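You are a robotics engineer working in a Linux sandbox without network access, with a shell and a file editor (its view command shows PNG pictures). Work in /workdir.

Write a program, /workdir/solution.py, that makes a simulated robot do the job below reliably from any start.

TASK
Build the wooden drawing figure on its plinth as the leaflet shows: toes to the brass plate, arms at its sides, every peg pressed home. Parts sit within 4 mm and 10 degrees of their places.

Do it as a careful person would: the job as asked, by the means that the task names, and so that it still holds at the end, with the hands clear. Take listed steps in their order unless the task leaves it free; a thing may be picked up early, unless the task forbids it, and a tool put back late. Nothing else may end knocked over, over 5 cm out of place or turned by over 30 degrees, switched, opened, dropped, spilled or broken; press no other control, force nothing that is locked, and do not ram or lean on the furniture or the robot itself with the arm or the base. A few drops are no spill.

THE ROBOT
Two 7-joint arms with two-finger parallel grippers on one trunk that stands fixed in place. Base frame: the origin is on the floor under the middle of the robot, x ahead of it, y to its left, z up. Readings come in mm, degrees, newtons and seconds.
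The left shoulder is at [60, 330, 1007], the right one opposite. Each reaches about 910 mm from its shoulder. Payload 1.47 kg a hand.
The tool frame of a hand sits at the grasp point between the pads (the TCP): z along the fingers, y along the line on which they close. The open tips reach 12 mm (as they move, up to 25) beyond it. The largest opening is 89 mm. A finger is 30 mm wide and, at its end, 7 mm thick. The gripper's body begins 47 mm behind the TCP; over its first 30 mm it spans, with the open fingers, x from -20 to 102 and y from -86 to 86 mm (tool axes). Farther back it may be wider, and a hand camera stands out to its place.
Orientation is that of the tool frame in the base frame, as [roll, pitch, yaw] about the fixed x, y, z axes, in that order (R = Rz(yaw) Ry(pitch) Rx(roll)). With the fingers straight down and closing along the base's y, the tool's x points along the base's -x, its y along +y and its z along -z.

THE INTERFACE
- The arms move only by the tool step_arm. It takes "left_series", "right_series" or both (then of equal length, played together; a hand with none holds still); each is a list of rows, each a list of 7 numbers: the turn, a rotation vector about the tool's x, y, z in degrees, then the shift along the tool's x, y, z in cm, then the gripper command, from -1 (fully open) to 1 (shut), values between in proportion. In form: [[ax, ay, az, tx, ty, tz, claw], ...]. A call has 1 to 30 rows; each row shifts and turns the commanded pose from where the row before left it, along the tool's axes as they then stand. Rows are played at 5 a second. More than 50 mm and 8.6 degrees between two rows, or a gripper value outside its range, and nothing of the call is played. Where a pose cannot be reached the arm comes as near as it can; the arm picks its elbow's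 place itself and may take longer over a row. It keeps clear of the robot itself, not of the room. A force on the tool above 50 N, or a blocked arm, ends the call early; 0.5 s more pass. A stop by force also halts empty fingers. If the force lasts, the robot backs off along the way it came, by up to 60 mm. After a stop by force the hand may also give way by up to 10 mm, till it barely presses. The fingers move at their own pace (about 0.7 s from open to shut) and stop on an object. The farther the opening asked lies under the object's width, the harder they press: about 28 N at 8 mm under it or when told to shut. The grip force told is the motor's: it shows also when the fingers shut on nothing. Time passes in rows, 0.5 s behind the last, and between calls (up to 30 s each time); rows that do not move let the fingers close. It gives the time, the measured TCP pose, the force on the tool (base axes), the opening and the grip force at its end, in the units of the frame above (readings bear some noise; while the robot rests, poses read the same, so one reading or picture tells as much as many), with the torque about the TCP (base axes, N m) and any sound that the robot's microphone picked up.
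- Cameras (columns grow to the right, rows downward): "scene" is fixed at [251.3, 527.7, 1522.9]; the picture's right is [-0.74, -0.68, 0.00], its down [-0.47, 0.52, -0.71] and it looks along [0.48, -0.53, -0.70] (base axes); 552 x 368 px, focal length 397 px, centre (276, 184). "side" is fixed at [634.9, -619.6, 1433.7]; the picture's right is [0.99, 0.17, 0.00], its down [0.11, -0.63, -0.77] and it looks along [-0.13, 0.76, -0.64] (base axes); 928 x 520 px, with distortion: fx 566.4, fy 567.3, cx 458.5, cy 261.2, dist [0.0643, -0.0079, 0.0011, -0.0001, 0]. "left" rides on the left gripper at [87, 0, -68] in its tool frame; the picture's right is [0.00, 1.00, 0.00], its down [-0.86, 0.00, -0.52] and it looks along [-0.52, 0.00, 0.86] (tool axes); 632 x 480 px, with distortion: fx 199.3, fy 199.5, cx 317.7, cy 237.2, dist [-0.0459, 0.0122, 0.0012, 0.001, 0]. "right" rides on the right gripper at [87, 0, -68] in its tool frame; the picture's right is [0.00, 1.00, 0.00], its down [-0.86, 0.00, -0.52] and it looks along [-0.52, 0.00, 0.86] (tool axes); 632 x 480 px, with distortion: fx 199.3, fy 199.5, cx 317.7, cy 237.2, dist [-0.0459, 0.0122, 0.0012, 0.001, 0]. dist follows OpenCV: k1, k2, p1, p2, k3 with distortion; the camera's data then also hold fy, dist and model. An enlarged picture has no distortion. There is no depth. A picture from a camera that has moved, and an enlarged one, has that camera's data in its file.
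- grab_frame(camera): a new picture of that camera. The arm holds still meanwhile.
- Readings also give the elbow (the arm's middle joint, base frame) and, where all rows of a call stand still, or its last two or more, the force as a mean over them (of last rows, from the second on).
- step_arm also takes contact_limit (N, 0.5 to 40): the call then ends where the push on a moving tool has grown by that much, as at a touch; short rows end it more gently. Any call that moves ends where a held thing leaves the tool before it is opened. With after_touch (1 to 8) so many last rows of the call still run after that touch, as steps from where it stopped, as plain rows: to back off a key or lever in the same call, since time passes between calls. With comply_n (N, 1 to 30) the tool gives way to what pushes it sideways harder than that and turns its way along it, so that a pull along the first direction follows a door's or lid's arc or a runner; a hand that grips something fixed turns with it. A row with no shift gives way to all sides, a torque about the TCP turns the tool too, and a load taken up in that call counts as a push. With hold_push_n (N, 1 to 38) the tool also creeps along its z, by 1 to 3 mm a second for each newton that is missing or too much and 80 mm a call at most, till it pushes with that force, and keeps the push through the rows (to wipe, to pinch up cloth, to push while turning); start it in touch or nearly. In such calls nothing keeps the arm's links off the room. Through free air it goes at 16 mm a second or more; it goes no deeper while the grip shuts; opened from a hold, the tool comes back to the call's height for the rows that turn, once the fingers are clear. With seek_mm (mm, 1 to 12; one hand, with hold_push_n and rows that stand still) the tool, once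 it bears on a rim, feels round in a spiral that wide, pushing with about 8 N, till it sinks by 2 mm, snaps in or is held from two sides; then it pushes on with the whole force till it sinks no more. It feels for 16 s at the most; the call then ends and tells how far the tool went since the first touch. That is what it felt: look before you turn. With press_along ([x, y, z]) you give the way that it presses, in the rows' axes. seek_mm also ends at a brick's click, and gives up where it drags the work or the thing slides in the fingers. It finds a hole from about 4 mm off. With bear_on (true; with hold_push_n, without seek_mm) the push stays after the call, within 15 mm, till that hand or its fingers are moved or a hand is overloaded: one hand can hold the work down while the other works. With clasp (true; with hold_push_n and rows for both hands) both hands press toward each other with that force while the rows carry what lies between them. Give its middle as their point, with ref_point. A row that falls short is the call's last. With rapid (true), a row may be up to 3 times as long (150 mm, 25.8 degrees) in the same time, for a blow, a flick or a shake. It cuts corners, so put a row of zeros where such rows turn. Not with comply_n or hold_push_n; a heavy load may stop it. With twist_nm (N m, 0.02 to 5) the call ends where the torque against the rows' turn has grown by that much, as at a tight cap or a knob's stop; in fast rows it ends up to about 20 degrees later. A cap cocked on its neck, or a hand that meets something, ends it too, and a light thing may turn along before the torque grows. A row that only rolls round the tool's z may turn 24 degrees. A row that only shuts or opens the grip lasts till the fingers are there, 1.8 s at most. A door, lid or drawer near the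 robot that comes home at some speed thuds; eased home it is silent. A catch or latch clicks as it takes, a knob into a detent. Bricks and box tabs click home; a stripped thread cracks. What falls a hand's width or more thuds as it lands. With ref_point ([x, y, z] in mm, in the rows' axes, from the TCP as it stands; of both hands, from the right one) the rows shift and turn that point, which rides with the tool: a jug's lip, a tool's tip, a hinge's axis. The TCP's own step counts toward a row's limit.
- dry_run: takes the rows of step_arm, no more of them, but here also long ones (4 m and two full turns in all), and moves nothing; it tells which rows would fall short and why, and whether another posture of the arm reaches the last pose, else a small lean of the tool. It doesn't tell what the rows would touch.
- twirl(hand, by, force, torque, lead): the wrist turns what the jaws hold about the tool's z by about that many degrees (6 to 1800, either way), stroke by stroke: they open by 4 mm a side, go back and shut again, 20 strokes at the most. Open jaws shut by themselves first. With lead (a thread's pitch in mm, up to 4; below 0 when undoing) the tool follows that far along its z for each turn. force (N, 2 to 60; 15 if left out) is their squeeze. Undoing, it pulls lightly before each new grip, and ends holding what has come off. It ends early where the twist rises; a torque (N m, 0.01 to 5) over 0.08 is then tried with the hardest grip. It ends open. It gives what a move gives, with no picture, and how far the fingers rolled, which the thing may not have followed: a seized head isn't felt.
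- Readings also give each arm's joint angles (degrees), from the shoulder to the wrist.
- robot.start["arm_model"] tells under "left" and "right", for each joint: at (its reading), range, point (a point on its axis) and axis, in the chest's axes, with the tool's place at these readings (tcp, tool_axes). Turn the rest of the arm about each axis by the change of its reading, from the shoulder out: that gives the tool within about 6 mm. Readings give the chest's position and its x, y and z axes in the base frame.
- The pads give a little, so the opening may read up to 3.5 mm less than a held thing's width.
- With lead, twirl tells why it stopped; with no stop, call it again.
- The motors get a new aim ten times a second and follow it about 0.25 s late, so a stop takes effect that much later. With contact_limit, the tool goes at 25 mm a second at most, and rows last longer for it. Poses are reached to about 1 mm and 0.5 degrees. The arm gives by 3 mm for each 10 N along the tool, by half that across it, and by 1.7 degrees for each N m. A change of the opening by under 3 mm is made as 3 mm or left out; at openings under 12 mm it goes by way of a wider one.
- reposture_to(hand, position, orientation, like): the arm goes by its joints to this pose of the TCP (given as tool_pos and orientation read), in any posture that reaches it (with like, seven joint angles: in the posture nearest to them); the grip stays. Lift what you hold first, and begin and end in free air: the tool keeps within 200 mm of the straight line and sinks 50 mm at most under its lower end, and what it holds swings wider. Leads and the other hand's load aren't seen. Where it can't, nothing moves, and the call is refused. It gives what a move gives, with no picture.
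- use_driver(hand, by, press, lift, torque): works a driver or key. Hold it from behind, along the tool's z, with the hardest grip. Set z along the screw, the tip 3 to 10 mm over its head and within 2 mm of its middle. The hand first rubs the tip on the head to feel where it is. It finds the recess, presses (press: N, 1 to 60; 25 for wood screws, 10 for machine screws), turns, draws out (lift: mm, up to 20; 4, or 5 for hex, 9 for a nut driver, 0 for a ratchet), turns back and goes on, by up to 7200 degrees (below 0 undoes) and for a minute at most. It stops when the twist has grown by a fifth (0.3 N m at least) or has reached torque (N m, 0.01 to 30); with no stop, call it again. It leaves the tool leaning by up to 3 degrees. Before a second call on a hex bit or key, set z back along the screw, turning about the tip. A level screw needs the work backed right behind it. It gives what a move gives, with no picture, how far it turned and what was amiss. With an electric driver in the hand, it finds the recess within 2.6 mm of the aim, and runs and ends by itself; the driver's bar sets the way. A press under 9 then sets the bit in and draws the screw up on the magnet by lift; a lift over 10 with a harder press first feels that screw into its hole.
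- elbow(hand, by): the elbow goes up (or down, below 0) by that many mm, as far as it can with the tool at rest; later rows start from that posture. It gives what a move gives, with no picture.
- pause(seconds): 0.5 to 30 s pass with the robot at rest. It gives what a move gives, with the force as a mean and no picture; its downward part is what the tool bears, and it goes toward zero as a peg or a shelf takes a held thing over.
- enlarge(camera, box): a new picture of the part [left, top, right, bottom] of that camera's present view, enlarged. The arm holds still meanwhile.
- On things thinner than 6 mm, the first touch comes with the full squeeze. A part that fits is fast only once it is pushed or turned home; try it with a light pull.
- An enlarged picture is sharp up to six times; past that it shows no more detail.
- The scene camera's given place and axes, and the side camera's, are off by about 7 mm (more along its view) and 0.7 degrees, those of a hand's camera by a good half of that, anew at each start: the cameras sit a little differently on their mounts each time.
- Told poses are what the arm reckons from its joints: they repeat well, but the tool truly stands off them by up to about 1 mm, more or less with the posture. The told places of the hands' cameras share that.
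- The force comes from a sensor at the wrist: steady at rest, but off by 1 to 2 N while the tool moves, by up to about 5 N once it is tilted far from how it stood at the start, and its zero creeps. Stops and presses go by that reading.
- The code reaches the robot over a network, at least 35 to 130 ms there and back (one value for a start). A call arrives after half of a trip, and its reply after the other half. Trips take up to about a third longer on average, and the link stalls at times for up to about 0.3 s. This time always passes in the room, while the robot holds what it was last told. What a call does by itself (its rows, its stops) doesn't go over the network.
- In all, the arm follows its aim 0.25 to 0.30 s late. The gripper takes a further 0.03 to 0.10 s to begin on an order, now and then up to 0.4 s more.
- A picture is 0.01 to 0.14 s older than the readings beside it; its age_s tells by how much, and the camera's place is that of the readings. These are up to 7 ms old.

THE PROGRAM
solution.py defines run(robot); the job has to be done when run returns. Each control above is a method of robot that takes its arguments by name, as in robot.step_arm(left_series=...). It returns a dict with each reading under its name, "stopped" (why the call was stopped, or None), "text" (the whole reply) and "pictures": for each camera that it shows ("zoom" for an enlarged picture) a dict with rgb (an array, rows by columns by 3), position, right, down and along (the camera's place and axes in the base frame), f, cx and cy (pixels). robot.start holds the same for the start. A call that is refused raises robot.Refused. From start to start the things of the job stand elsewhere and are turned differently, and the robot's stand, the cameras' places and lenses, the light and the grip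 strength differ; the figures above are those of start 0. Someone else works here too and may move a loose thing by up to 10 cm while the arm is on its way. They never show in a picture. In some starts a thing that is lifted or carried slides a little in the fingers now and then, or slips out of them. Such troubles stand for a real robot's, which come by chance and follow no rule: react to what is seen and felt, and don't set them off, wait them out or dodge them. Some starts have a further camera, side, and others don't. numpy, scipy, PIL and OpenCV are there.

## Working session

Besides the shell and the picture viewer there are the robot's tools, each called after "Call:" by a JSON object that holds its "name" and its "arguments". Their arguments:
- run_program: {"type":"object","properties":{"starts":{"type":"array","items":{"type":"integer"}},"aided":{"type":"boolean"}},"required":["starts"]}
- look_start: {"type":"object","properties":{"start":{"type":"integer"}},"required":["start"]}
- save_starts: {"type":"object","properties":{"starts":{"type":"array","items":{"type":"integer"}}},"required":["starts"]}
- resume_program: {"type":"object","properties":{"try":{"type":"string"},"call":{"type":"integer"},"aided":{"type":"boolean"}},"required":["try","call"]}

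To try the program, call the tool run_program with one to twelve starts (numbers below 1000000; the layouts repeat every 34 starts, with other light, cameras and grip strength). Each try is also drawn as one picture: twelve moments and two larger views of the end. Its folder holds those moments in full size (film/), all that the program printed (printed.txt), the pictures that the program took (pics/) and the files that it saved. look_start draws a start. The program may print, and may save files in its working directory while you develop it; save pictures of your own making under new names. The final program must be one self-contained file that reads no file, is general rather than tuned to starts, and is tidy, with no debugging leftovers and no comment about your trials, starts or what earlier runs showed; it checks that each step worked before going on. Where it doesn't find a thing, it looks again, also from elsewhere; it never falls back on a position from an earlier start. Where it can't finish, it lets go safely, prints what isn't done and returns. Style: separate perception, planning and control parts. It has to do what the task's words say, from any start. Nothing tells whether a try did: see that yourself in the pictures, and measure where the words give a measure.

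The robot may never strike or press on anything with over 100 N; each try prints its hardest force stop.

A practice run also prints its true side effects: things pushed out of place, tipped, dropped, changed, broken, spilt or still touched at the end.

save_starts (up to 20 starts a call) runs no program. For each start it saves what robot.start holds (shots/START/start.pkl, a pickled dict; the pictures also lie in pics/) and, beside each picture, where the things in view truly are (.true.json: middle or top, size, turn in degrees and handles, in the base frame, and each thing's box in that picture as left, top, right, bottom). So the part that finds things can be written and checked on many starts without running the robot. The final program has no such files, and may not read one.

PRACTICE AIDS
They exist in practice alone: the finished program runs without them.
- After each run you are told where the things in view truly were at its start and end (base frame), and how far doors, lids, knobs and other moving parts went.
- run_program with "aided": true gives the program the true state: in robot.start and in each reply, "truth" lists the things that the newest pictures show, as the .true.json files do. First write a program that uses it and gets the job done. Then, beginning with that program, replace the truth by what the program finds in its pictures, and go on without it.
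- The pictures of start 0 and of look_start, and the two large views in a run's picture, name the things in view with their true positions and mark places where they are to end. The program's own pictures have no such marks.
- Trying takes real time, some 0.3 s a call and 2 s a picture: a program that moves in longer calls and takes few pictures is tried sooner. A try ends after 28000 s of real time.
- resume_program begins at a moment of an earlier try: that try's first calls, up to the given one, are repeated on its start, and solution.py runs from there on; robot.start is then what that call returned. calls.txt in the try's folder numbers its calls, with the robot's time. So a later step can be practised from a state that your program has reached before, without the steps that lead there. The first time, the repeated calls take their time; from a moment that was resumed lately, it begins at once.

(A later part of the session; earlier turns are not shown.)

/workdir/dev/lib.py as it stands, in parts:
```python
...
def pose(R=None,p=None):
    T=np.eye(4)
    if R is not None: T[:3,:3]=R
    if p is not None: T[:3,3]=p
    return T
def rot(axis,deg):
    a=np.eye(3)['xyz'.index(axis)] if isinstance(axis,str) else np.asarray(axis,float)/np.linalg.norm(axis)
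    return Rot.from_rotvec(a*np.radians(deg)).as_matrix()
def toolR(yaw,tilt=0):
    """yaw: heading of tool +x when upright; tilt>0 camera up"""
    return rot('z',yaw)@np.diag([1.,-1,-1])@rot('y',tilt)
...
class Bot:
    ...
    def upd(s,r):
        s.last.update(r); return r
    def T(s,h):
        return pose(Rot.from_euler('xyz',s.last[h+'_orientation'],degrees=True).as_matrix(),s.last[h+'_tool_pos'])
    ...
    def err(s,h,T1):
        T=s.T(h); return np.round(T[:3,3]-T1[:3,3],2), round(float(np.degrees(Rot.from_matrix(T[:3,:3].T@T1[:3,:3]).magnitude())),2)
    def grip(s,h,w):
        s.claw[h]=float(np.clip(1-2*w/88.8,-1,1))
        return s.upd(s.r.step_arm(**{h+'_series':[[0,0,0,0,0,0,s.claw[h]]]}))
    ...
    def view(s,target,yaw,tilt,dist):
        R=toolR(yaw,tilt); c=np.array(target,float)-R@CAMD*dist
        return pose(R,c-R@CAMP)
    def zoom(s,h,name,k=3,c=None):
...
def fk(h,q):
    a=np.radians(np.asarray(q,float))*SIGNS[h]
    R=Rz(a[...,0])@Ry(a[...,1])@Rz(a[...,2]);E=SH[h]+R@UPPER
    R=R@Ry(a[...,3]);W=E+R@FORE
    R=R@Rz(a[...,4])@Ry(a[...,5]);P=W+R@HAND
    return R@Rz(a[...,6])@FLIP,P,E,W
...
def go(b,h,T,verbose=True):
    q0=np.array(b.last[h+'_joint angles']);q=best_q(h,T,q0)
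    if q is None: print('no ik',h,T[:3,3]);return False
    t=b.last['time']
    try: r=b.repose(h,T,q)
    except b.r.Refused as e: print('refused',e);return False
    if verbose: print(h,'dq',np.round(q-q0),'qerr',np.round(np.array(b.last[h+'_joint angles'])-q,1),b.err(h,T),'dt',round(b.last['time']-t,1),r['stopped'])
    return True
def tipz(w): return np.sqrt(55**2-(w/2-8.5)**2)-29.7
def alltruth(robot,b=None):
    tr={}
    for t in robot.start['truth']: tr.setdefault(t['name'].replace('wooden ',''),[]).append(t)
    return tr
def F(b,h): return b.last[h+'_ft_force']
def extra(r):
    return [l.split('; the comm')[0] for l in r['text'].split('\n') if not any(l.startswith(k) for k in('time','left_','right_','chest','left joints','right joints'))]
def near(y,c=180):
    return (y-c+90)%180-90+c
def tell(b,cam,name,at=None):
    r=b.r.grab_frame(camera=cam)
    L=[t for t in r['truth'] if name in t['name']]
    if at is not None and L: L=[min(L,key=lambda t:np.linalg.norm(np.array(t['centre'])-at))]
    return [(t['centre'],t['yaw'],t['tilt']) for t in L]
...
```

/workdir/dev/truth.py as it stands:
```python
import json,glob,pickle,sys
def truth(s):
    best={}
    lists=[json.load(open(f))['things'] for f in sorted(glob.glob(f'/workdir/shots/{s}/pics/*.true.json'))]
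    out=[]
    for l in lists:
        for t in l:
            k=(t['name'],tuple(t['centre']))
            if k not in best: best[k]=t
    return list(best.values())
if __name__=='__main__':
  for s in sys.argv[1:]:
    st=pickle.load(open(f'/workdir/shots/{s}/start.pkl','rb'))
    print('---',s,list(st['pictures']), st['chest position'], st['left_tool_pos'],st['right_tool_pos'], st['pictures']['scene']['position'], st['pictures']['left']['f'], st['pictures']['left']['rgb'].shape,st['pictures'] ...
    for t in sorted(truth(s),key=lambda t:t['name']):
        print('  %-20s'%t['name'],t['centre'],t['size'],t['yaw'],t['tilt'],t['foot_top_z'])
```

View /workdir/pics/t.png

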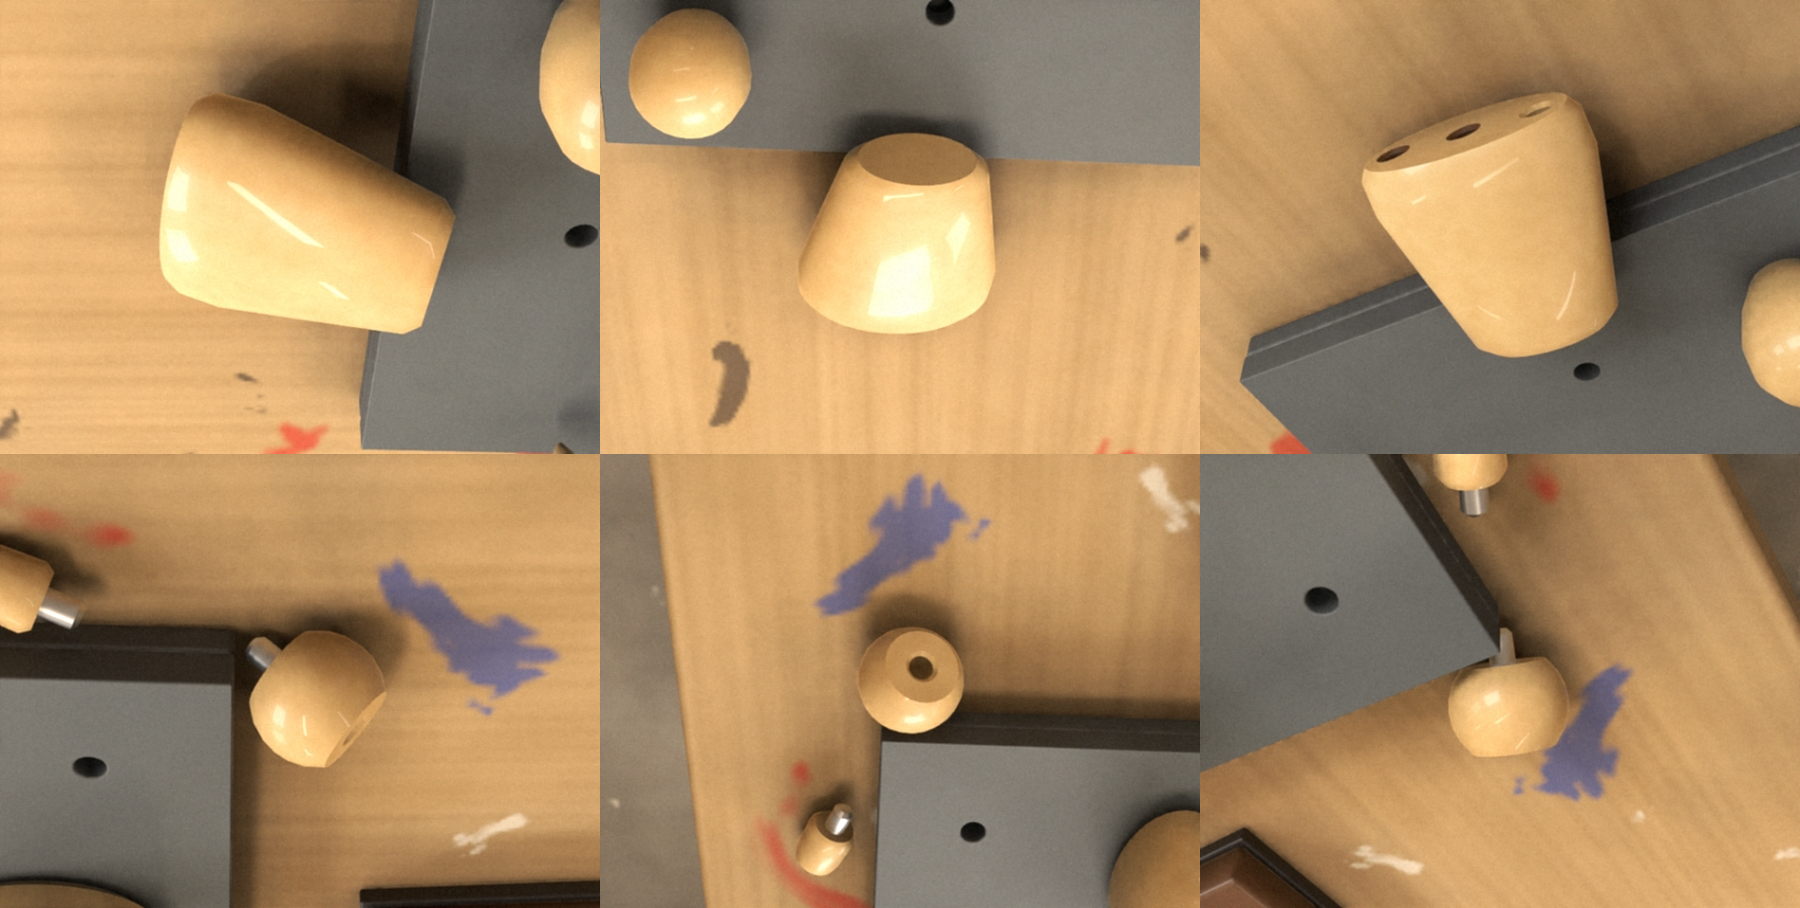

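```bash
cd /workdir; cat > dev/fitc.py <<'E'
exec(open('dev/lib.py').read())
L=pickle.load(open('runs/011_start14/log.pkl','rb'))
np.set_printoptions(precision=2,suppress=True,linewidth=200)
for n in range(7):
    S=[l for l in L if l['tag'].startswith(str(n))]
    r=S[2]
    print('posture',n,r['h'],r['q'])
    for l in S:
        if 'free' in l['tag']: continue
        e=l['T'][:3,3]-l['C'][:3,3]; rv=np.degrees(Rot.from_matrix(l['T'][:3,:3]@l['C'][:3,:3].T).as_rotvec())
        print(l['tag'].ljust(8),'e',e,'rv',rv,'F',l['F']-r['F'],'M',l['M']-r['M'],'dT',l['T'][:3,3]-r['T'][:3,3])
    if n>=2: break
E
python3 dev/fitc.py
```

```text
posture 0 right [ -56.5   47.1   54.3  106.7  -48.4   52.9 -158.8]
0rest    e [ 0.  -0.1  0.1] rv [-0.1  0.1  0.1] F [-0.1  0.   0.1] M [ 0.   -0.01  0.01] dT [0. 0. 0.]
0rest    e [ 0.  -0.1  0.1] rv [-0.1  0.1  0.1] F [ 0.1 -0.1  0.1] M [0.01 0.02 0.  ] dT [0. 0. 0.]
0rest    e [ 0.  -0.1  0.1] rv [-0.1  0.1  0.1] F [0. 0. 0.] M [0. 0. 0.] dT [0. 0. 0.]
0load    e [0.2 0.  0. ] rv [-0.1  0.1  0.1] F [0.1 0.  0.2] M [0.01 0.03 0.  ] dT [ 0.2  0.1 -2.1]
0load    e [ 0.1 -0.1  0. ] rv [-0.1  0.1  0.1] F [ 0.2 -0.1  0.1] M [0.03 0.03 0.01] dT [ 0.1  0.  -4.1]
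0load    e [0.1 0.  0.1] rv [-0.1  0.1  0.1] F [0.2 0.2 0. ] M [-0.01  0.04  0.01] dT [ 0.1  0.1 -6. ]
0load    e [ 0.2 -0.1  2. ] rv [-0.1  0.1  0.1] F [-1.4  0.1  3.8] M [-0.02  0.08 -0.01] dT [ 0.2  0.  -6.1]
0load    e [ 0.2 -0.1  4. ] rv [-0.2  0.1  0.1] F [-4.  0.  8.] M [-0.02  0.1  -0.01] dT [ 0.2  0.  -6.1]
0load    e [ 0.2 -0.1  6. ] rv [-0.2  0.1  0.1] F [-6.1 -0.2 12.2] M [-0.01  0.15 -0.01] dT [ 0.2  0.  -6.1]
0load    e [0.2 0.  8. ] rv [-0.3  0.1  0.1] F [-8.4 -0.2 16.1] M [-0.02  0.15 -0.01] dT [ 0.2  0.1 -6.1]
0load    e [ 0.2  0.  10. ] rv [-0.3 -0.   0.1] F [-10.4  -0.4  20.1] M [-0.02  0.2  -0.01] dT [ 0.2  0.1 -6.1]
0load    e [ 0.2  0.  11.9] rv [-0.3 -0.   0.1] F [-12.4  -0.6  23.9] M [-0.02  0.27  0.01] dT [ 0.2  0.1 -6.2]
0hold    e [ 0.3  0.  11.9] rv [-0.3 -0.   0.1] F [-12.5  -0.4  24.1] M [-0.05  0.24  0.01] dT [ 0.3  0.1 -6.2]
0hold    e [ 0.3  0.  11.9] rv [-0.3 -0.   0.1] F [-12.2  -0.7  24. ] M [0.   0.27 0.  ] dT [ 0.3  0.1 -6.2]
0side    e [-0.5  0.1 12. ] rv [-0.4  0.1  0.1] F [-13.5  -0.6  24.4] M [-0.04  0.19  0.01] dT [ 1.5  0.2 -6.1]
0side    e [ 1.5  0.1 12. ] rv [-0.3 -0.   0.1] F [-8.9 -0.5 22.6] M [-0.01  0.28  0.  ] dT [ 1.5  0.2 -6.1]
0side    e [ 1.5 -1.9 12. ] rv [-0.5 -0.   0.1] F [-10.2  -2.9  23.1] M [-0.06  0.24  0.06] dT [ 1.5  0.2 -6.1]
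0side    e [ 1.5  0.1 12. ] rv [-0.3 -0.   0.1] F [-9.1 -0.5 22.4] M [-0.03  0.26  0.  ] dT [ 1.5  0.2 -6.1]
0unload  e [1.5 0.  9.9] rv [-0.3 -0.   0.1] F [-6.2  0.  18.8] M [-0.02  0.23  0.03] dT [ 1.5  0.1 -6.2]
0unload  e [1.5 0.  8. ] rv [-0.2 -0.   0.1] F [-4.3  0.1 14.8] M [-0.02  0.17  0.01] dT [ 1.5  0.1 -6.1]
0unload  e [1.5 0.  6. ] rv [-0.2 -0.   0.1] F [-2.4  0.2 10.9] M [-0.01  0.1   0.02] dT [ 1.5  0.1 -6.1]
0unload  e [1.5 0.  4. ] rv [-0.1 -0.   0.1] F [-0.4  0.3  7. ] M [-0.01  0.04  0.02] dT [ 1.5  0.1 -6.1]
0unload  e [1.4 0.  2. ] rv [-0.1  0.   0. ] F [1.8 0.4 3. ] M [-0.01  0.03  0.01] dT [ 1.4  0.1 -6.1]
0unload  e [-0.2 -0.2 -0.1] rv [-0.1  0.1  0.1] F [0.5 0.1 0.6] M [-0.01  0.02  0.  ] dT [-0.2 -0.1 -6.2]
0unload  e [-0.3 -0.4  0.2] rv [-0.1  0.1  0.1] F [0.1 0.1 0. ] M [0.   0.02 0.  ] dT [-0.3 -0.3 -3.9]
0unload  e [-0.2 -0.3  0. ] rv [-0.1  0.1  0.1] F [-0.1 -0.2 -0.2] M [ 0.04 -0.02  0.  ] dT [-0.2 -0.2 -2.1]
0unload  e [-0.3 -0.4  0. ] rv [-0.1  0.1  0.1] F [ 0.  -0.2 -0.3] M [0.06 0.   0.01] dT [-0.3 -0.3 -0.1]
posture 1 right [  -2.9   47.9   -7.    79.8    6.3   52.8 -101.7]
1rest    e [-0.2 -0.2  0.1] rv [-0.2  0.2  0.3] F [ 0.1  0.  -0.1] M [0.   0.01 0.  ] dT [0.  0.1 0. ]
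1rest    e [-0.2 -0.2  0. ] rv [-0.2  0.2  0.3] F [ 0.  -0.1  0.1] M [0.01 0.   0.  ] dT [ 0.   0.1 -0.1]
1rest    e [-0.2 -0.3  0.1] rv [-0.2  0.2  0.3] F [0. 0. 0.] M [0. 0. 0.] dT [0. 0. 0.]
1load    e [-0.1  0.   0.2] rv [-0.2  0.2  0.3] F [-0.1  0.   0.3] M [ 0.01 -0.01 -0.01] dT [ 0.1  0.3 -1.9]
1load    e [-0.2 -0.1  0.1] rv [-0.2  0.2  0.3] F [0.1 0.3 0.3] M [-0.04  0.01 -0.01] dT [ 0.   0.2 -4. ]
1load    e [-0.3  0.   0.7] rv [-0.1  0.2  0.3] F [-0.1  0.   1.1] M [ 0.01  0.02 -0.01] dT [-0.1  0.3 -5.4]
1load    e [-0.3  0.   2.7] rv [-0.1  0.1  0.3] F [-2.7  0.3  5.1] M [0.04 0.05 0.01] dT [-0.1  0.3 -5.4]
1load    e [-0.2  0.   4.7] rv [-0.1  0.1  0.3] F [-3.8  0.4  6.7] M [0.04 0.05 0.01] dT [ 0.   0.3 -5.4]
1load    e [ 0.7 -0.3  6.6] rv [-0.1 -0.   0. ] F [-6.7  0.9 11.5] M [0.04 0.18 0.  ] dT [ 0.9  0.  -5.5]
1load    e [ 0.6 -0.3  8.6] rv [-0.1 -0.1 -0.1] F [-5.9  0.4 12.3] M [0.02 0.16 0.02] dT [ 0.8  0.  -5.5]
1load    e [ 0.6 -0.3 10.6] rv [-0.1 -0.1 -0.1] F [-7.9  0.6 15.2] M [0.04 0.19 0.01] dT [ 0.8  0.  -5.5]
1load    e [ 0.7 -0.3 12.5] rv [-0.1 -0.1 -0.1] F [-10.    0.9  18.4] M [0.06 0.24 0.02] dT [ 0.9  0.  -5.6]
1load    e [ 0.7 -0.3 14.5] rv [-0.1 -0.1  0. ] F [-11.8   1.2  21.4] M [0.06 0.3  0.01] dT [ 0.9  0.  -5.6]
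1load    e [ 1.  -0.3 16.5] rv [-0.1 -0.2 -0.1] F [-13.4   1.2  24.2] M [0.09 0.34 0.01] dT [ 1.2  0.  -5.6]
1hold    e [ 1.  -0.3 16.5] rv [-0.1 -0.2 -0.1] F [-13.5   1.4  24.4] M [0.07 0.33 0.01] dT [ 1.2  0.  -5.6]
1hold    e [ 1.  -0.3 16.5] rv [-0.1 -0.2 -0.1] F [-13.4   1.4  24.3] M [0.07 0.33 0.02] dT [ 1.2  0.  -5.6]
1side    e [ 0.3 -0.6 16.7] rv [-0.1 -0.1 -0.1] F [-14.2   1.2  25.7] M [0.09 0.36 0.02] dT [ 2.5 -0.3 -5.4]
1side    e [ 2.4 -0.6 16.6] rv [-0.1 -0.3  0. ] F [-11.9   1.3  24.5] M [0.1  0.29 0.01] dT [ 2.6 -0.3 -5.5]
1side    e [ 2.3 -2.6 16.6] rv [-0.1 -0.5 -0.1] F [-9.1 -1.1 23.5] M [0.13 0.24 0.05] dT [ 2.5 -0.3 -5.5]
1side    e [ 2.4 -0.6 16.6] rv [-0.1 -0.4  0. ] F [-11.6   1.3  24.4] M [0.09 0.28 0.  ] dT [ 2.6 -0.3 -5.5]
1unload  e [ 2.4 -0.6 14.6] rv [-0.1 -0.4  0. ] F [-9.8  1.  21.4] M [0.08 0.25 0.01] dT [ 2.6 -0.3 -5.5]
1unload  e [ 2.4 -0.6 12.7] rv [-0.1 -0.4  0. ] F [-7.9  0.7 18.5] M [0.07 0.19 0.  ] dT [ 2.6 -0.3 -5.4]
1unload  e [ 2.4 -0.6 10.7] rv [-0.1 -0.4  0. ] F [-5.7  0.5 15.3] M [0.05 0.15 0.  ] dT [ 2.6 -0.3 -5.4]
1unload  e [ 2.4 -0.6  8.7] rv [-0.1 -0.4  0. ] F [-3.9  0.1 12.1] M [0.05 0.08 0.  ] dT [ 2.6 -0.3 -5.4]
1unload  e [ 2.4 -0.6  6.7] rv [-0.1 -0.4  0. ] F [-1.8 -0.1  8.9] M [0.03 0.05 0.  ] dT [ 2.6 -0.3 -5.4]
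1unload  e [ 2.4 -0.6  4.7] rv [-0.1 -0.4  0. ] F [ 0.3 -0.3  5.9] M [ 0.   -0.01  0.01] dT [ 2.6 -0.3 -5.4]
1unload  e [ 2.2 -0.5  2.7] rv [-0.1 -0.3 -0.1] F [ 1.7 -0.6  2.9] M [ 0.01 -0.05 -0.02] dT [ 2.4 -0.2 -5.4]
1unload  e [0.7 0.1 0.7] rv [-0.1 -0.1 -0.1] F [ 1.4 -0.4  2.2] M [ 0.01 -0.01 -0.01] dT [ 0.9  0.4 -5.4]
1unload  e [-0.1  0.1 -0.6] rv [-0.1  0.1 -0.1] F [0.3 0.  0.1] M [ 0.    0.04 -0.01] dT [ 0.1  0.4 -4.7]
1unload  e [ 0.   0.2 -0.1] rv [-0.1  0.  -0.1] F [ 0.2 -0.2 -0.1] M [ 0.04  0.02 -0.01] dT [ 0.2  0.5 -2.2]
1unload  e [ 0.2  0.2 -0.1] rv [-0.1  0.  -0.1] F [ 0.4 -0.1 -0.2] M [ 0.01  0.06 -0.02] dT [ 0.4  0.5 -0.2]
posture 2 right [ 115.5  -47.5 -123.6  146.5   21.7  -43.4  -55.7]
2rest    e [ 0.2  -0.3   0.24] rv [-0.07  0.1  -0.17] F [0.  0.  0.1] M [0.   0.   0.01] dT [0. 0. 0.]
2rest    e [ 0.2  -0.3   0.24] rv [-0.07  0.1  -0.17] F [0.  0.1 0. ] M [-0.01 -0.01  0.  ] dT [0. 0. 0.]
2rest    e [ 0.2  -0.3   0.24] rv [-0.07  0.1  -0.17] F [0. 0. 0.] M [0. 0. 0.] dT [0. 0. 0.]
2load    e [ 0.   -0.4  -0.06] rv [-0.07  0.1  -0.17] F [ 0.2  0.2 -0.1] M [-0.02  0.   -0.02] dT [-0.2 -0.1 -2.3]
2load    e [ 0.1  -0.5   0.14] rv [-0.07  0.1  -0.17] F [0.4 0.1 0.1] M [-0.01  0.05 -0.01] dT [-0.1 -0.2 -4.1]
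2load    e [ 0.2  -0.5   1.34] rv [-0.07  0.   -0.07] F [-0.4  0.   3. ] M [0.01 0.03 0.  ] dT [ 0.  -0.2 -4.9]
2load    e [ 0.1  -0.4   3.24] rv [-0.14 -0.1  -0.14] F [-1.7  0.   6.4] M [ 0.    0.05 -0.02] dT [-0.1 -0.1 -5. ]
2load    e [ 0.1  -0.4   5.24] rv [-0.21 -0.2  -0.11] F [-3.1  0.  10.5] M [ 0.    0.07 -0.02] dT [-0.1 -0.1 -5. ]
2load    e [ 0.   -0.4   7.24] rv [-0.28 -0.4  -0.08] F [-4.6  0.  14.5] M [ 0.01  0.08 -0.02] dT [-0.2 -0.1 -5. ]
2load    e [ 0.   -0.3   9.24] rv [-0.35 -0.5  -0.16] F [-6.2  0.1 18.5] M [-0.01  0.07 -0.04] dT [-0.2  0.  -5. ]
2load    e [-0.1  -0.3  11.14] rv [-0.42 -0.6  -0.13] F [-7.5  0.  22.6] M [ 0.    0.09 -0.02] dT [-0.3  0.  -5.1]
2hold    e [-0.1  -0.3  11.14] rv [-0.42 -0.6  -0.13] F [-7.6 -0.2 22.5] M [ 0.01  0.08 -0.02] dT [-0.3  0.  -5.1]
2hold    e [-0.1  -0.3  11.14] rv [-0.42 -0.6  -0.13] F [-7.6 -0.1 22.6] M [ 0.    0.08 -0.01] dT [-0.3  0.  -5.1]
2side    e [-2.   -0.3  11.14] rv [-0.42 -0.4  -0.13] F [-10.   -0.3  23.9] M [ 0.    0.18 -0.01] dT [-0.2  0.  -5.1]
2side    e [ 0.   -0.3  11.14] rv [-0.42 -0.6  -0.13] F [-7.5  0.  22.7] M [ 0.01  0.13 -0.02] dT [-0.2  0.  -5.1]
2side    e [ 0.   -2.2  11.14] rv [-0.56 -0.6  -0.27] F [-8.2 -2.3 23.1] M [-0.07  0.12 -0.02] dT [-0.2  0.1 -5.1]
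2side    e [ 0.   -0.3  11.14] rv [-0.42 -0.6  -0.13] F [-7.5 -0.1 22.6] M [ 0.    0.1  -0.05] dT [-0.2  0.  -5.1]
2unload  e [ 0.   -0.3   9.14] rv [-0.35 -0.6  -0.06] F [-6.8  0.  20.5] M [-0.01  0.07 -0.03] dT [-0.2  0.  -5.1]
2unload  e [ 0.1  -0.3   7.24] rv [-0.28 -0.4  -0.08] F [-5.2 -0.1 16.5] M [ 0.01  0.07 -0.01] dT [-0.1  0.  -5. ]
2unload  e [ 0.1  -0.4   5.24] rv [-0.21 -0.3  -0.11] F [-3.8  0.  12.5] M [ 0.    0.06 -0.01] dT [-0.1 -0.1 -5. ]
2unload  e [ 0.2  -0.4   3.24] rv [-0.14 -0.2  -0.04] F [-2.2  0.1  8.3] M [-0.01  0.05 -0.02] dT [ 0.  -0.1 -5. ]
2unload  e [ 0.3  -0.4   1.34] rv [-0.07 -0.1  -0.07] F [-1.  -0.1  4.3] M [ 0.    0.03 -0.01] dT [ 0.1 -0.1 -4.9]
2unload  e [ 0.3  -0.5  -0.66] rv [-0.07  0.1  -0.17] F [ 0.5 -0.1  0.4] M [ 0.    0.03 -0.01] dT [ 0.1 -0.2 -4.9]
2unload  e [ 0.2  -0.4  -0.66] rv [-0.07  0.1  -0.17] F [0.1 0.1 0. ] M [ 0.    0.   -0.01] dT [ 0.  -0.1 -2.9]
2unload  e [ 0.3  -0.4  -0.56] rv [-0.07  0.1  -0.17] F [-0.1  0.2  0. ] M [-0.02 -0.02 -0.03] dT [ 0.1 -0.1 -0.8]
```

```bash
cd /workdir; cat > dev/fitc.py <<'E'
exec(open('dev/lib.py').read())
L=pickle.load(open('runs/011_start14/log.pkl','rb'))
np.set_printoptions(precision=2,suppress=True,linewidth=200)
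def jac(h,q):
    q=np.array(q,float);R0,P0,_,_=fk(h,q);J=np.zeros((6,7))
    for i in range(7):
        d=q.copy();d[i]+=.01;R,P,_,_=fk(h,d)
        J[:3,i]=(P-P0)/np.radians(.01);J[3:,i]=Rot.from_matrix(R@R0.T).as_rotvec()/np.radians(.01)
    return J
A=[];B=[];tags=[]
for n in range(7):
    S=[l for l in L if l['tag'].startswith(str(n))]
    r=S[2];F0=np.mean([l['F'] for l in S[:3]],0);M0=np.mean([l['M'] for l in S[:3]],0)
    e0=np.r_[r['T'][:3,3]-r['C'][:3,3],Rot.from_matrix(r['T'][:3,:3]@r['C'][:3,:3].T).as_rotvec()]
    for l in S:
        if 'free' in l['tag'] or (l['F']-F0)[2]<3: continue
        e=np.r_[l['T'][:3,3]-l['C'][:3,3],Rot.from_matrix(l['T'][:3,:3]@l['C'][:3,:3].T).as_rotvec()]-e0
        J=jac(l['h'],l['q']);w=np.r_[l['F']-F0,(l['M']-M0)*1000];tau=J.T@w
        R=l['T'][:3,:3];z=R[:,2];f=w[:3]
        ex=np.zeros((6,3));ex[:3,0]=z*(z@f);ex[:3,1]=f-z*(z@f);ex[3:,2]=w[3:]
        A.append(np.c_[J*tau,ex]);B.append(e);tags.append(l['tag'])
A=np.array(A);B=np.array(B);W=np.array([1,1,1,150,150,150.])
from scipy.optimize import nnls,least_squares
for cols in (list(range(7)),list(range(10))):
    M=(A[:,:,cols]*W[:,None]).reshape(-1,len(cols));y=(B*W).ravel();s=np.linalg.norm(M,axis=0)
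    x=least_squares(lambda x:M/s@x-y,np.zeros(len(cols)),loss='soft_l1',f_scale=.3).x/s
    print('k Nm/rad',1/x[:7]/1000,x[7:]);res=(M@x-y).reshape(-1,6);print(np.sqrt((res**2).mean(0)))
    for n in range(7):
        m=np.array([t.startswith(str(n)) for t in tags]);hold=[i for i,t in enumerate(tags) if t==f'{n}hold'][0]
        print(n,np.sqrt((res[m]**2).mean(0)),'hold e',B[hold]*[1,1,1,57.3,57.3,57.3],'res',res[hold])
E
python3 dev/fitc.py
```

```text
k Nm/rad [ 740.06  376.21  662.26 -327.67 -446.98  799.42  -88.66] []
[1.84 0.79 2.31 0.53 1.16 0.43]
0 [1.15 0.99 3.7  1.13 0.83 0.92] hold e [ 0.3  0.1 11.8 -0.2 -0.1 -0. ] res [ 1.08 -0.77 -4.24 -1.61 -1.12  0.98]
1 [1.43 0.89 0.55 0.33 1.14 0.51] hold e [ 1.2  0.  16.4  0.1 -0.4 -0.4] res [ 1.27 -1.26 -0.27 -0.35 -1.72  0.61]
2 [0.83 0.5  4.1  0.64 0.7  0.27] hold e [-0.3   0.   10.9  -0.35 -0.7   0.04] res [ 0.49  0.28 -5.4  -0.76  0.86  0.35]
3 [3.37 0.31 0.57 0.26 0.31 0.06] hold e [-0.5  0.1 13.5 -0.  -1.4  0. ] res [ 4.13 -0.32 -0.68 -0.36 -0.17  0.08]
4 [1.24 0.36 2.67 0.36 2.01 0.26] hold e [ 0.1  0.3 14.4  0.   0.1  0.1] res [ 1.38  0.4  -3.23 -0.46 -2.84  0.27]
5 [1.46 0.7  0.93 0.35 1.66 0.27] hold e [ 0.3  0.4 13.8  0.1 -0.   0. ] res [ 0.98  0.85 -0.16  0.43 -2.41  0.43]
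6 [1.95 1.24 1.29 0.26 0.31 0.14] hold e [-0.4  -0.2  15.4   0.57 -1.28  0.07] res [ 2.64  1.97  1.28  0.08 -0.19 -0.07]
k Nm/rad [-4431.07  1152.19   903.7    957.29   706.72   574.     -47.59] [0.31 0.16 0.  ]
[0.45 0.32 0.39 0.18 0.29 0.39]
0 [0.23 0.24 0.23 0.11 0.19 0.17] hold e [ 0.3  0.1 11.8 -0.2 -0.1 -0. ] res [-0.28  0.17 -0.17 -0.25  0.25  0.24]
1 [0.45 0.38 0.45 0.28 0.42 0.85] hold e [ 1.2  0.  16.4  0.1 -0.4 -0.4] res [-0.06 -0.53 -0.59 -0.27  0.47  1.02]
2 [0.3  0.23 0.62 0.21 0.26 0.13] hold e [-0.3   0.   10.9  -0.35 -0.7   0.04] res [ 0.11 -0.35  0.04 -0.18  0.23  0.04]
3 [0.13 0.27 0.43 0.13 0.32 0.2 ] hold e [-0.5  0.1 13.5 -0.  -1.4  0. ] res [ 0.09 -0.05 -0.4  -0.17  0.39 -0.24]
4 [0.7  0.33 0.16 0.12 0.25 0.13] hold e [ 0.1  0.3 14.4  0.   0.1  0.1] res [ 1.05  0.29 -0.22 -0.05 -0.26 -0.16]
5 [0.25 0.31 0.21 0.12 0.38 0.02] hold e [ 0.3  0.4 13.8  0.1 -0.   0. ] res [ 0.43  0.24  0.19 -0.18 -0.44  0.03]
6 [0.67 0.39 0.43 0.2  0.11 0.41] hold e [-0.4  -0.2  15.4   0.57 -1.28  0.07] res [-0.42  0.33  0.01 -0.06  0.   -0.47]
```

```bash
cd /workdir; cat >> dev/fitc.py <<'E'
print('=====')
rows=[]
for n in range(7):
    S=[l for l in L if l['tag'].startswith(str(n))]
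    r=S[2];F0=np.mean([l['F'] for l in S[:3]],0);M0=np.mean([l['M'] for l in S[:3]],0)
    for l in S:
        if 'free' in l['tag'] or 'unload' in l['tag'] or (l['F']-F0)[2]<3: continue
        e=np.r_[l['T'][:3,3]-l['C'][:3,3],Rot.from_matrix(l['T'][:3,:3]@l['C'][:3,:3].T).as_rotvec()]
        rows.append((n,jac(l['h'],l['q']),l['T'][:3,:3],np.r_[l['F']-F0,(l['M']-M0)*1000],e))
def model(p,J,R,w):
    c=np.abs(p[:7])*1e-6;z=R[:,2];f=w[:3]
    e=J@(c*(J.T@w));e[:3]+=p[7]*z*(z@f)+p[8]*(f-z*(z@f))
    m=w[3:]+np.cross(z*p[10],f);rv=p[9]*1e-5*m;e[3:]+=rv;e[:3]+=np.cross(rv,z*p[10])
    return e
def res(x):
    off=x[11:].reshape(7,6)
    return np.r_[np.concatenate([(model(x,J,R,w)-e)*W+off[n] for n,J,R,w,e in rows]),off.ravel()*2]
x=least_squares(res,np.r_[np.ones(7),.3,.15,3,1,np.zeros(42)],loss='soft_l1',f_scale=.3).x
print(x[:11]);print(np.sqrt((res(x)[:-42].reshape(-1,6)**2).mean(0)));print(x[11:].reshape(7,6))
E
python3 dev/fitc.py | sed -n '/=====/,$p'
```

```text
=====
[ 0.3   0.89  1.29  1.14  0.09  1.37 -0.    0.32  0.19  2.39  4.16]
[0.29 0.27 0.24 0.07 0.14 0.16]
[[ 0.2  -0.03 -0.04 -0.11  0.1   0.06]
 [-0.11  0.17 -0.01 -0.24  0.13 -0.06]
 [-0.01 -0.06 -0.02 -0.17 -0.02 -0.2 ]
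 [-0.21  0.4   0.05  0.12  0.14 -0.06]
 [-0.12  0.    0.   -0.31 -0.14 -0.31]
 [ 0.32  0.06  0.14 -0.12  0.04 -0.01]
 [ 0.06 -0.01  0.13  0.12  0.29  0.58]]
```

```bash
cd /workdir; cat > dev/ctl0.py <<'E'
def jac(h,q):
    q=np.array(q,float);R0,P0,_,_=fk(h,q);J=np.zeros((6,7))
    for i in range(7):
        d=q.copy();d[i]+=.01;R,P,_,_=fk(h,d)
        J[:3,i]=(P-P0)/np.radians(.01);J[3:,i]=Rot.from_matrix(R@R0.T).as_rotvec()/np.radians(.01)
    return J
def give(h,q,R,f,m=np.zeros(3)):
    J=jac(h,q);w=np.r_[f,m];e=J@(np.array([.7,.9,1.25,1.15,1.,1.4,1.4])*1e-6*(J.T@w));z=R[:,2]
    e[:3]+=.32*z*(z@f)+.18*(f-z*(z@f));e[3:]+=2.6e-5*m
    return e
class Ctl(Bot):
    def __init__(s,r):
        super().__init__(r);s.C={h:s.T(h) for h in('left','right')}
    def repose(s,h,T,like=None):
        r=super().repose(h,T,like);s.C[h]=T.copy();return r
    def cmd(s,h,T1,mm=30,deg=6,still=1):
        rows=s.rows(h,T1,mm,deg,T0=s.C[h])+[[0,0,0,0,0,0,s.claw[h]]]*still
        for i in range(0,len(rows),30):
            r=s.upd(s.r.step_arm(**{h+'_series':rows[i:i+30]}))
            if r['stopped']: print('STOP',r['stopped']);s.C[h]=s.T(h);return r
        s.C[h]=T1.copy();return r
    def sync(s,h):
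        s.C[h]=s.T(h)
    def press(s,h,D,start,fmax,at,verbose=False,want=1):
        """D: seated tool pose; at: world point where the force acts"""
        U=D.copy();U[2,3]+=start+4;s.cmd(h,U,20);s.sync(h);U[2,3]-=4;s.cmd(h,U,20,still=2)
        f0=np.array(F(s,h));P=U.copy();f=0;snaps=0;arm=at-D[:3,3]
        def loaded(P,f):
            v=np.array([0,0,f]);e=give(h,s.last[h+'_joint angles'],P[:3,:3],v,np.cross(arm,v))
            return pose(Rot.from_rotvec(-e[3:]).as_matrix()@P[:3,:3],P[:3,3]-e[:3])
        for i in range(40):
            if f<1.2: P[2,3]=s.T(h)[2,3]-1.6;fn=0
            else: P[2,3]=s.T(h)[2,3];fn=f+3
            r=s.cmd(h,loaded(P,fn));Fm=np.array(F(s,h))-f0;f=Fm[2];e=extra(r)
            P[:2,3]+=.25*Fm[:2]
            if verbose or e or f>fmax: print('    ',i,*s.err(h,D),np.round(Fm,1),e)
            snaps+=sum(x.count('snap') for x in e)
            if snaps>=want or f>fmax or s.T(h)[2,3]<D[2,3]-4: break
        P[2,3]=s.T(h)[2,3];s.cmd(h,loaded(P,0),mm=4)
        if verbose: print('     unloaded',*s.err(h,D),np.round(np.array(F(s,h))-f0,1))
        return snaps
E
cat > dev/e8.py <<'E'
def run(robot):
    b=Ctl(robot)
    tr=alltruth(robot)
    home=lambda h:go(b,h,pose(toolR(180),[380,400 if h=='left' else -400,1100]),False)
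    def plinth():
        L=tell(b,'scene','plinth') or tell(b,'side','plinth')
        return np.array(L[0][0])+[0,0,9],rot('z',L[0][1]),L[0][1]
    def toppress(h,X,gy,tilt,fmax,verbose,nm,want=1):
        b.grip(h,0);R=toolR(gy,tilt)
        c=np.array([0,0,tipz(0)]) if tilt==0 else np.array([-15,0,10])
        D=pose(R,X-R@c);U=D.copy();U[2,3]+=40
        if tilt: go(b,h,U,False)
        else: b.cmd(h,U)
        s=b.press(h,D,4,fmax,X,verbose,want)
        b.cmd(h,U);print('   top ->',s,tell(b,h,nm,X))
    def do(h,nm,k,gy,tilt,up,wd,dest,dyaw,opn=14,verbose=False,base=757,off=(0,0,0),fmax=18,top=None,want=1):
        t=tr[nm][k]; c=np.array(t['centre']); yaw=t['yaw']
        c=c+rot('z',yaw)@off
        part=pose(rot('z',yaw),[c[0],c[1],base])
        R=toolR(gy,tilt)
        G=pose(R,part[:3,3]+rot('z',yaw)@up-R[:,2]*tipz(wd))
        A=G.copy();A[2,3]=1000
        P0,Rp,pyaw=plinth()
        if dyaw is None: dyaw=pyaw
        go(b,h,A,False);b.grip(h,wd+opn);b.cmd(h,G,mm=20);b.grip(h,0)
        G=b.T(h);hold=np.linalg.inv(part)@G
        U=G.copy();U[2,3]+=12;b.cmd(h,U,mm=4);A[2,3]=max(1000,G[2,3]+100);b.cmd(h,A,mm=25)
        X=P0+Rp@dest
        D=pose(rot('z',dyaw),X)@hold
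        A2=D.copy();A2[2,3]=max(1000,D[2,3]+30)
        if A2[2,3]>1000:
            B=pose(A2[:3,:3],[A2[0,3]-130,A2[1,3]-100,A2[2,3]]);go(b,h,B,False)
        go(b,h,A2,False)
        print(nm,k,'open',b.last[h+'_opening'],tell(b,h,nm,D[:3,3]),'plinth',P0,pyaw)
        if b.last[h+'_opening']<5: raise StopIteration
        s=b.press(h,D,10,fmax,X,verbose,want)
        b.grip(h,wd+8);A2[2,3]+=15;b.cmd(h,A2,mm=20)
        print('   ->',s,tell(b,h,nm,D[:3,3]),np.round(X,1),'call',b.last['time'])
        if top and s<want: toppress(h,X+[0,0,top],near(dyaw),0,40,True,nm,want-s)
        if A2[2,3]>1020: go(b,h,B,False)
    home('right')
    try:
        for k,sd in enumerate((1,-1)): do('left','foot',k,176,0,[0,7,3],17,[16*sd,0,0],None,off=(0,11,0),top=22,verbose=k==0)
        for k,sd in enumerate((1,-1)): do('left','shin',k,176,0,[0,0,31],19,[16*sd,0,22],-75,top=64)
        for k,sd in enumerate((1,-1)): do('left','thigh',k,176,0,[0,0,33],25,[16*sd,0,86],-75,top=66,verbose=k==0)
        home('left')
        do('right','pelvis',0,184,-15,[0,0,4],55,[0,0,152],None,10,True,fmax=15,top=34)
        do('right','waist ball',0,184,-15,[0,0,4],28,[0,0,186],-86,top=20)
        do('right','chest piece',0,184,-15,[0,0,35],55,[0,0,206],None,10,True,fmax=19)
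    except StopIteration: print('LOST')
    home('right')
    P0=plinth()[0]
    go(b,'left',b.view(P0+[0,0,150],130,-59,260),False)
    d=b.zoom('left','fig',1.7)
E
cat dev/lib.py dev/ctl0.py dev/e8.py > solution.py; python3 dev/truth.py 14
```

```text
--- 14 ['scene', 'right', 'left', 'side'] [-0.1, -0.1, 1006.9] [431.9, 166.6, 1035.9] [362.0, -149.2, 1109.1] [ 946.  -302.4 1606.9] 199.3 (480, 632, 3) (368, 552, 3)
  figure leaflet       [832.0, 180.0, 873.0] [420.0, 193.0, 265.0] -90.0 0 [740.0, 1005.0]
  figure plinth        [609.0, -38.0, 749.0] [122.0, 102.0, 18.0] -165.0 0 [740.0, 758.0]
  leg board            [607.0, 183.0, 748.0] [170.0, 170.0, 17.0] -94.0 0 [740.0, 757.0]
  waist ball           [566.0, -162.0, 763.0] [28.0, 28.0, 28.0] -86.0 0 [749.0, 777.0]
  wooden arm           [691.0, -178.0, 840.0] [36.0, 19.0, 147.0] 94.0 0 [767.0, 914.0]
  wooden arm           [696.0, -237.0, 840.0] [36.0, 19.0, 147.0] -86.0 0 [767.0, 914.0]
  wooden chest piece   [631.0, -257.0, 784.0] [55.0, 33.0, 54.0] -86.0 0 [757.0, 811.0]
  wooden foot          [551.0, 227.0, 764.0] [18.0, 38.0, 30.0] -94.0 0 [749.0, 779.0]
  wooden foot          [546.0, 147.0, 764.0] [18.0, 38.0, 30.0] -94.0 0 [749.0, 779.0]
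  wooden head          [574.0, -272.0, 771.0] [28.0, 28.0, 45.0] -86.0 0 [749.0, 794.0]
  wooden neck          [570.0, -217.0, 760.0] [15.0, 15.0, 23.0] -86.0 0 [749.0, 772.0]
  wooden pelvis        [625.0, -173.0, 770.0] [55.0, 35.0, 42.0] -86.0 0 [749.0, 791.0]
  wooden shin          [610.0, 223.0, 785.0] [20.0, 20.0, 72.0] -94.0 0 [749.0, 821.0]
  wooden shin          [660.0, 140.0, 785.0] [20.0, 20.0, 72.0] -94.0 0 [749.0, 821.0]
  wooden thigh         [665.0, 220.0, 786.0] [26.0, 26.0, 74.0] -94.0 0 [749.0, 823.0]
  wooden thigh         [605.0, 143.0, 786.0] [26.0, 26.0, 74.0] -94.0 0 [749.0, 823.0]
```

Call:
{"name": "run_program", "arguments": {"starts": [48], "aided": true}}

```text
start 48: the program ran to its end; ended at 253 s after 193 calls; force stops 0; side effects: none; picture: runs/012_start48/film.png
truly, at the start (base frame, mm): figure plinth middle [609.0, -38.0, 749.0], turned -165.0 degrees; wooden pelvis middle [625.0, -173.0, 770.0], turned -86.0 degrees; wooden arm middle [691.0, -178.0, 840.0], turned 94.0 degrees; wooden arm middle [696.0, -237.0, 840.0], turned -86.0 degrees; wooden foot middle [551.0, 227.0, 764.0], turned -94.0 degrees; wooden shin middle [610.0, 223.0, 785.0], turned -94.0 degrees; wooden thigh middle [665.0, 220.0, 786.0], turned -94.0 degrees; wooden foot middle [546.0, 147.0, 764.0], turned -94.0 degrees; wooden shin middle [660.0, 140.0, 785.0], turned -94.0 degrees; wooden thigh middle [605.0, 143.0, 786.0], turned -94.0 degrees; waist ball middle [566.0, -162.0, 763.0], turned -86.0 degrees; wooden chest piece middle [631.0, -257.0, 784.0], turned -86.0 degrees; wooden neck middle [570.0, -217.0, 760.0], turned -86.0 degrees; wooden head middle [574.0, -272.0, 771.0], turned -86.0 degrees; leg board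 middle [607.0, 183.0, 748.0], turned -94.0 degrees; figure leaflet middle [832.0, 180.0, 873.0], turned -90.0 degrees
truly, at the end (base frame, mm): figure plinth middle [609.0, -38.0, 749.0], turned -165.0 degrees; wooden pelvis middle [625.0, -173.0, 770.0], turned -86.0 degrees; wooden arm middle [691.0, -178.0, 840.0], turned 94.0 degrees; wooden arm middle [696.0, -237.0, 840.0], turned -86.0 degrees; wooden foot middle [590.0, -32.0, 765.0], turned -165.0 degrees; wooden shin middle [593.0, -42.0, 808.0], turned -67.0 degrees; wooden thigh middle [593.0, -42.0, 873.0], turned -75.0 degrees; wooden foot middle [622.0, -23.0, 765.0], turned -167.0 degrees; wooden shin middle [624.0, -34.0, 808.0], turned -75.0 degrees; wooden thigh middle [604.0, 144.0, 786.0], turned -78.0 degrees; waist ball middle [566.0, -162.0, 763.0], turned -86.0 degrees; wooden chest piece middle [631.0, -257.0, 784.0], turned -86.0 degrees; wooden neck middle [570.0, -217.0, 760.0], turned -86.0 degrees; wooden head middle [574.0, -272.0, 771.0], turned -86.0 degrees; leg board middle [607.0, 183.0, 748.0], turned -94.0 degrees; figure leaflet middle [832.0, 180.0, 873.0], turned -90.0 degrees
] []
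     24 [-0.85 -1.94 64.06] 25.6 [ 0.  -0.1 -0.1] []
     25 [-0.85 -1.94 63.96] 25.6 [ 0.1 -0.3 -0.3] []
     26 [-0.85 -1.94 63.96] 25.6 [ 0.2 -0.3 -0.3] []
     27 [-0.85 -1.94 63.96] 25.6 [ 0.  -0.2 -0.2] []
     28 [-0.85 -1.94 63.96] 25.6 [ 0.2 -0.3 -0.1] []
     29 [-0.85 -1.94 63.96] 25.6 [-0.1 -0.3 -0.3] []
     30 [-0.85 -1.94 63.96] 25.6 [ 0.2 -0.3 -0.3] []
     31 [-0.85 -1.94 63.96] 25.6 [ 0.1 -0.3 -0.3] []
     32 [-0.85 -1.94 63.96] 25.6 [-0.1 -0.2 -0.3] []
     33 [-0.85 -1.94 63.96] 25.6 [ 0.  -0.1 -0.4] []
     34 [-0.85 -1.94 63.96] 25.6 [ 0.  -0.4 -0.2] []
     35 [-0.85 -1.94 63.96] 25.6 [ 0.1 -0.3 -0.2] []
     36 [-0.85 -1.94 63.96] 25.6 [ 0.1 -0.2 -0.2] []
     37 [-0.85 -1.94 63.96] 25.6 [ 0.   0.  -0.3] []
     38 [-0.85 -1.94 63.96] 25.6 [ 0.  -0.2 -0.1] []
     39 [-0.85 -1.94 63.96] 25.6 [ 0.1 -0.1 -0.4] []
     unloaded [-1.75 -2.74 65.06] 25.6 [ 0.  -0.1  0. ]
   top -> 0 [([622.0, -23.0, 766.0], -167.0, 3)]
shin 0 open 18.7 [([594.0, -41.0, 973.0], -67.0, 0)] plinth [609. -38. 758.] -165.0
     9 [-0.21 -0.19 -0.8 ] 0.1 [-0.5  0.6 19. ] ['heard: snap']
   -> 1 [([593.0, -42.0, 808.0], -67.0, 0)] [593.5 -42.1 780. ] call 168.1
shin 1 open 19.1 [([593.0, -42.0, 808.0], -67.0, 0)] plinth [609. -38. 758.] -165.0
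     11 [-0.64  0.38 -0.  ] 0.3 [ 1.6 -0.7 15.9] ['heard: snap, snap']
   -> 2 [([624.0, -34.0, 808.0], -75.0, 0)] [624.5 -33.9 780. ] call 202.1
thigh 0 open 25.4 [([593.0, -43.0, 971.0], -75.0, 1)] plinth [609. -38. 758.] -165.0
     0 [-1.08 -0.06  9.4 ] 0.17 [ 0.2 -0.1 -0.1] []
     1 [-0.88 -0.06  8.  ] 0.17 [ 0.2 -0.1  0. ] []
     2 [-0.88 -0.26  6.8 ] 0.17 [0.1 0.  0.2] []
     3 [-0.68  0.14  5.8 ] 0.17 [0.2 0.  0.6] []
     4 [-0.78  0.24  4.2 ] 0.17 [ 0.1  0.1 -0.1] []
     5 [-0.78  0.24  3.  ] 0.17 [0.2 0.  0.2] []
     6 [-0.58  0.34  1.8 ] 0.17 [ 0.1 -0.1  0.1] []
     7 [-0.58  0.34  1.4 ] 0.14 [0.  0.  1.6] []
     8 [-0.48  0.34  1.3 ] 0.17 [0.2 0.1 5. ] []
     9 [-0.68  0.44  1.3 ] 0.1 [ 0.1 -0.1  8.8] []
     10 [-0.48 -0.06  1.2 ] 0.32 [ 0.   0.2 11.5] []
     11 [-0.78  0.24  1.2 ] 0.17 [ 0.5 -0.5 13.8] []
     12 [-0.78  0.44 -0.  ] 0.22 [ 0.3 -0.5 14.9] ['heard: snap']
     unloaded [-0.58  0.24 -0.  ] 0.24 [ 0.2 -0.1  0.8]
   -> 1 [([593.0, -42.0, 873.0], -75.0, 0)] [593.5 -42.1 844. ] call 236.3
STOP stopped in row 7 (left hand): the held thing left the tool; the commanded pose is now the measured one
thigh 1 open 0.0 [([593.0, -42.0, 873.0], -75.0, 0)] plinth [609. -38. 758.] -165.0
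LOST
```

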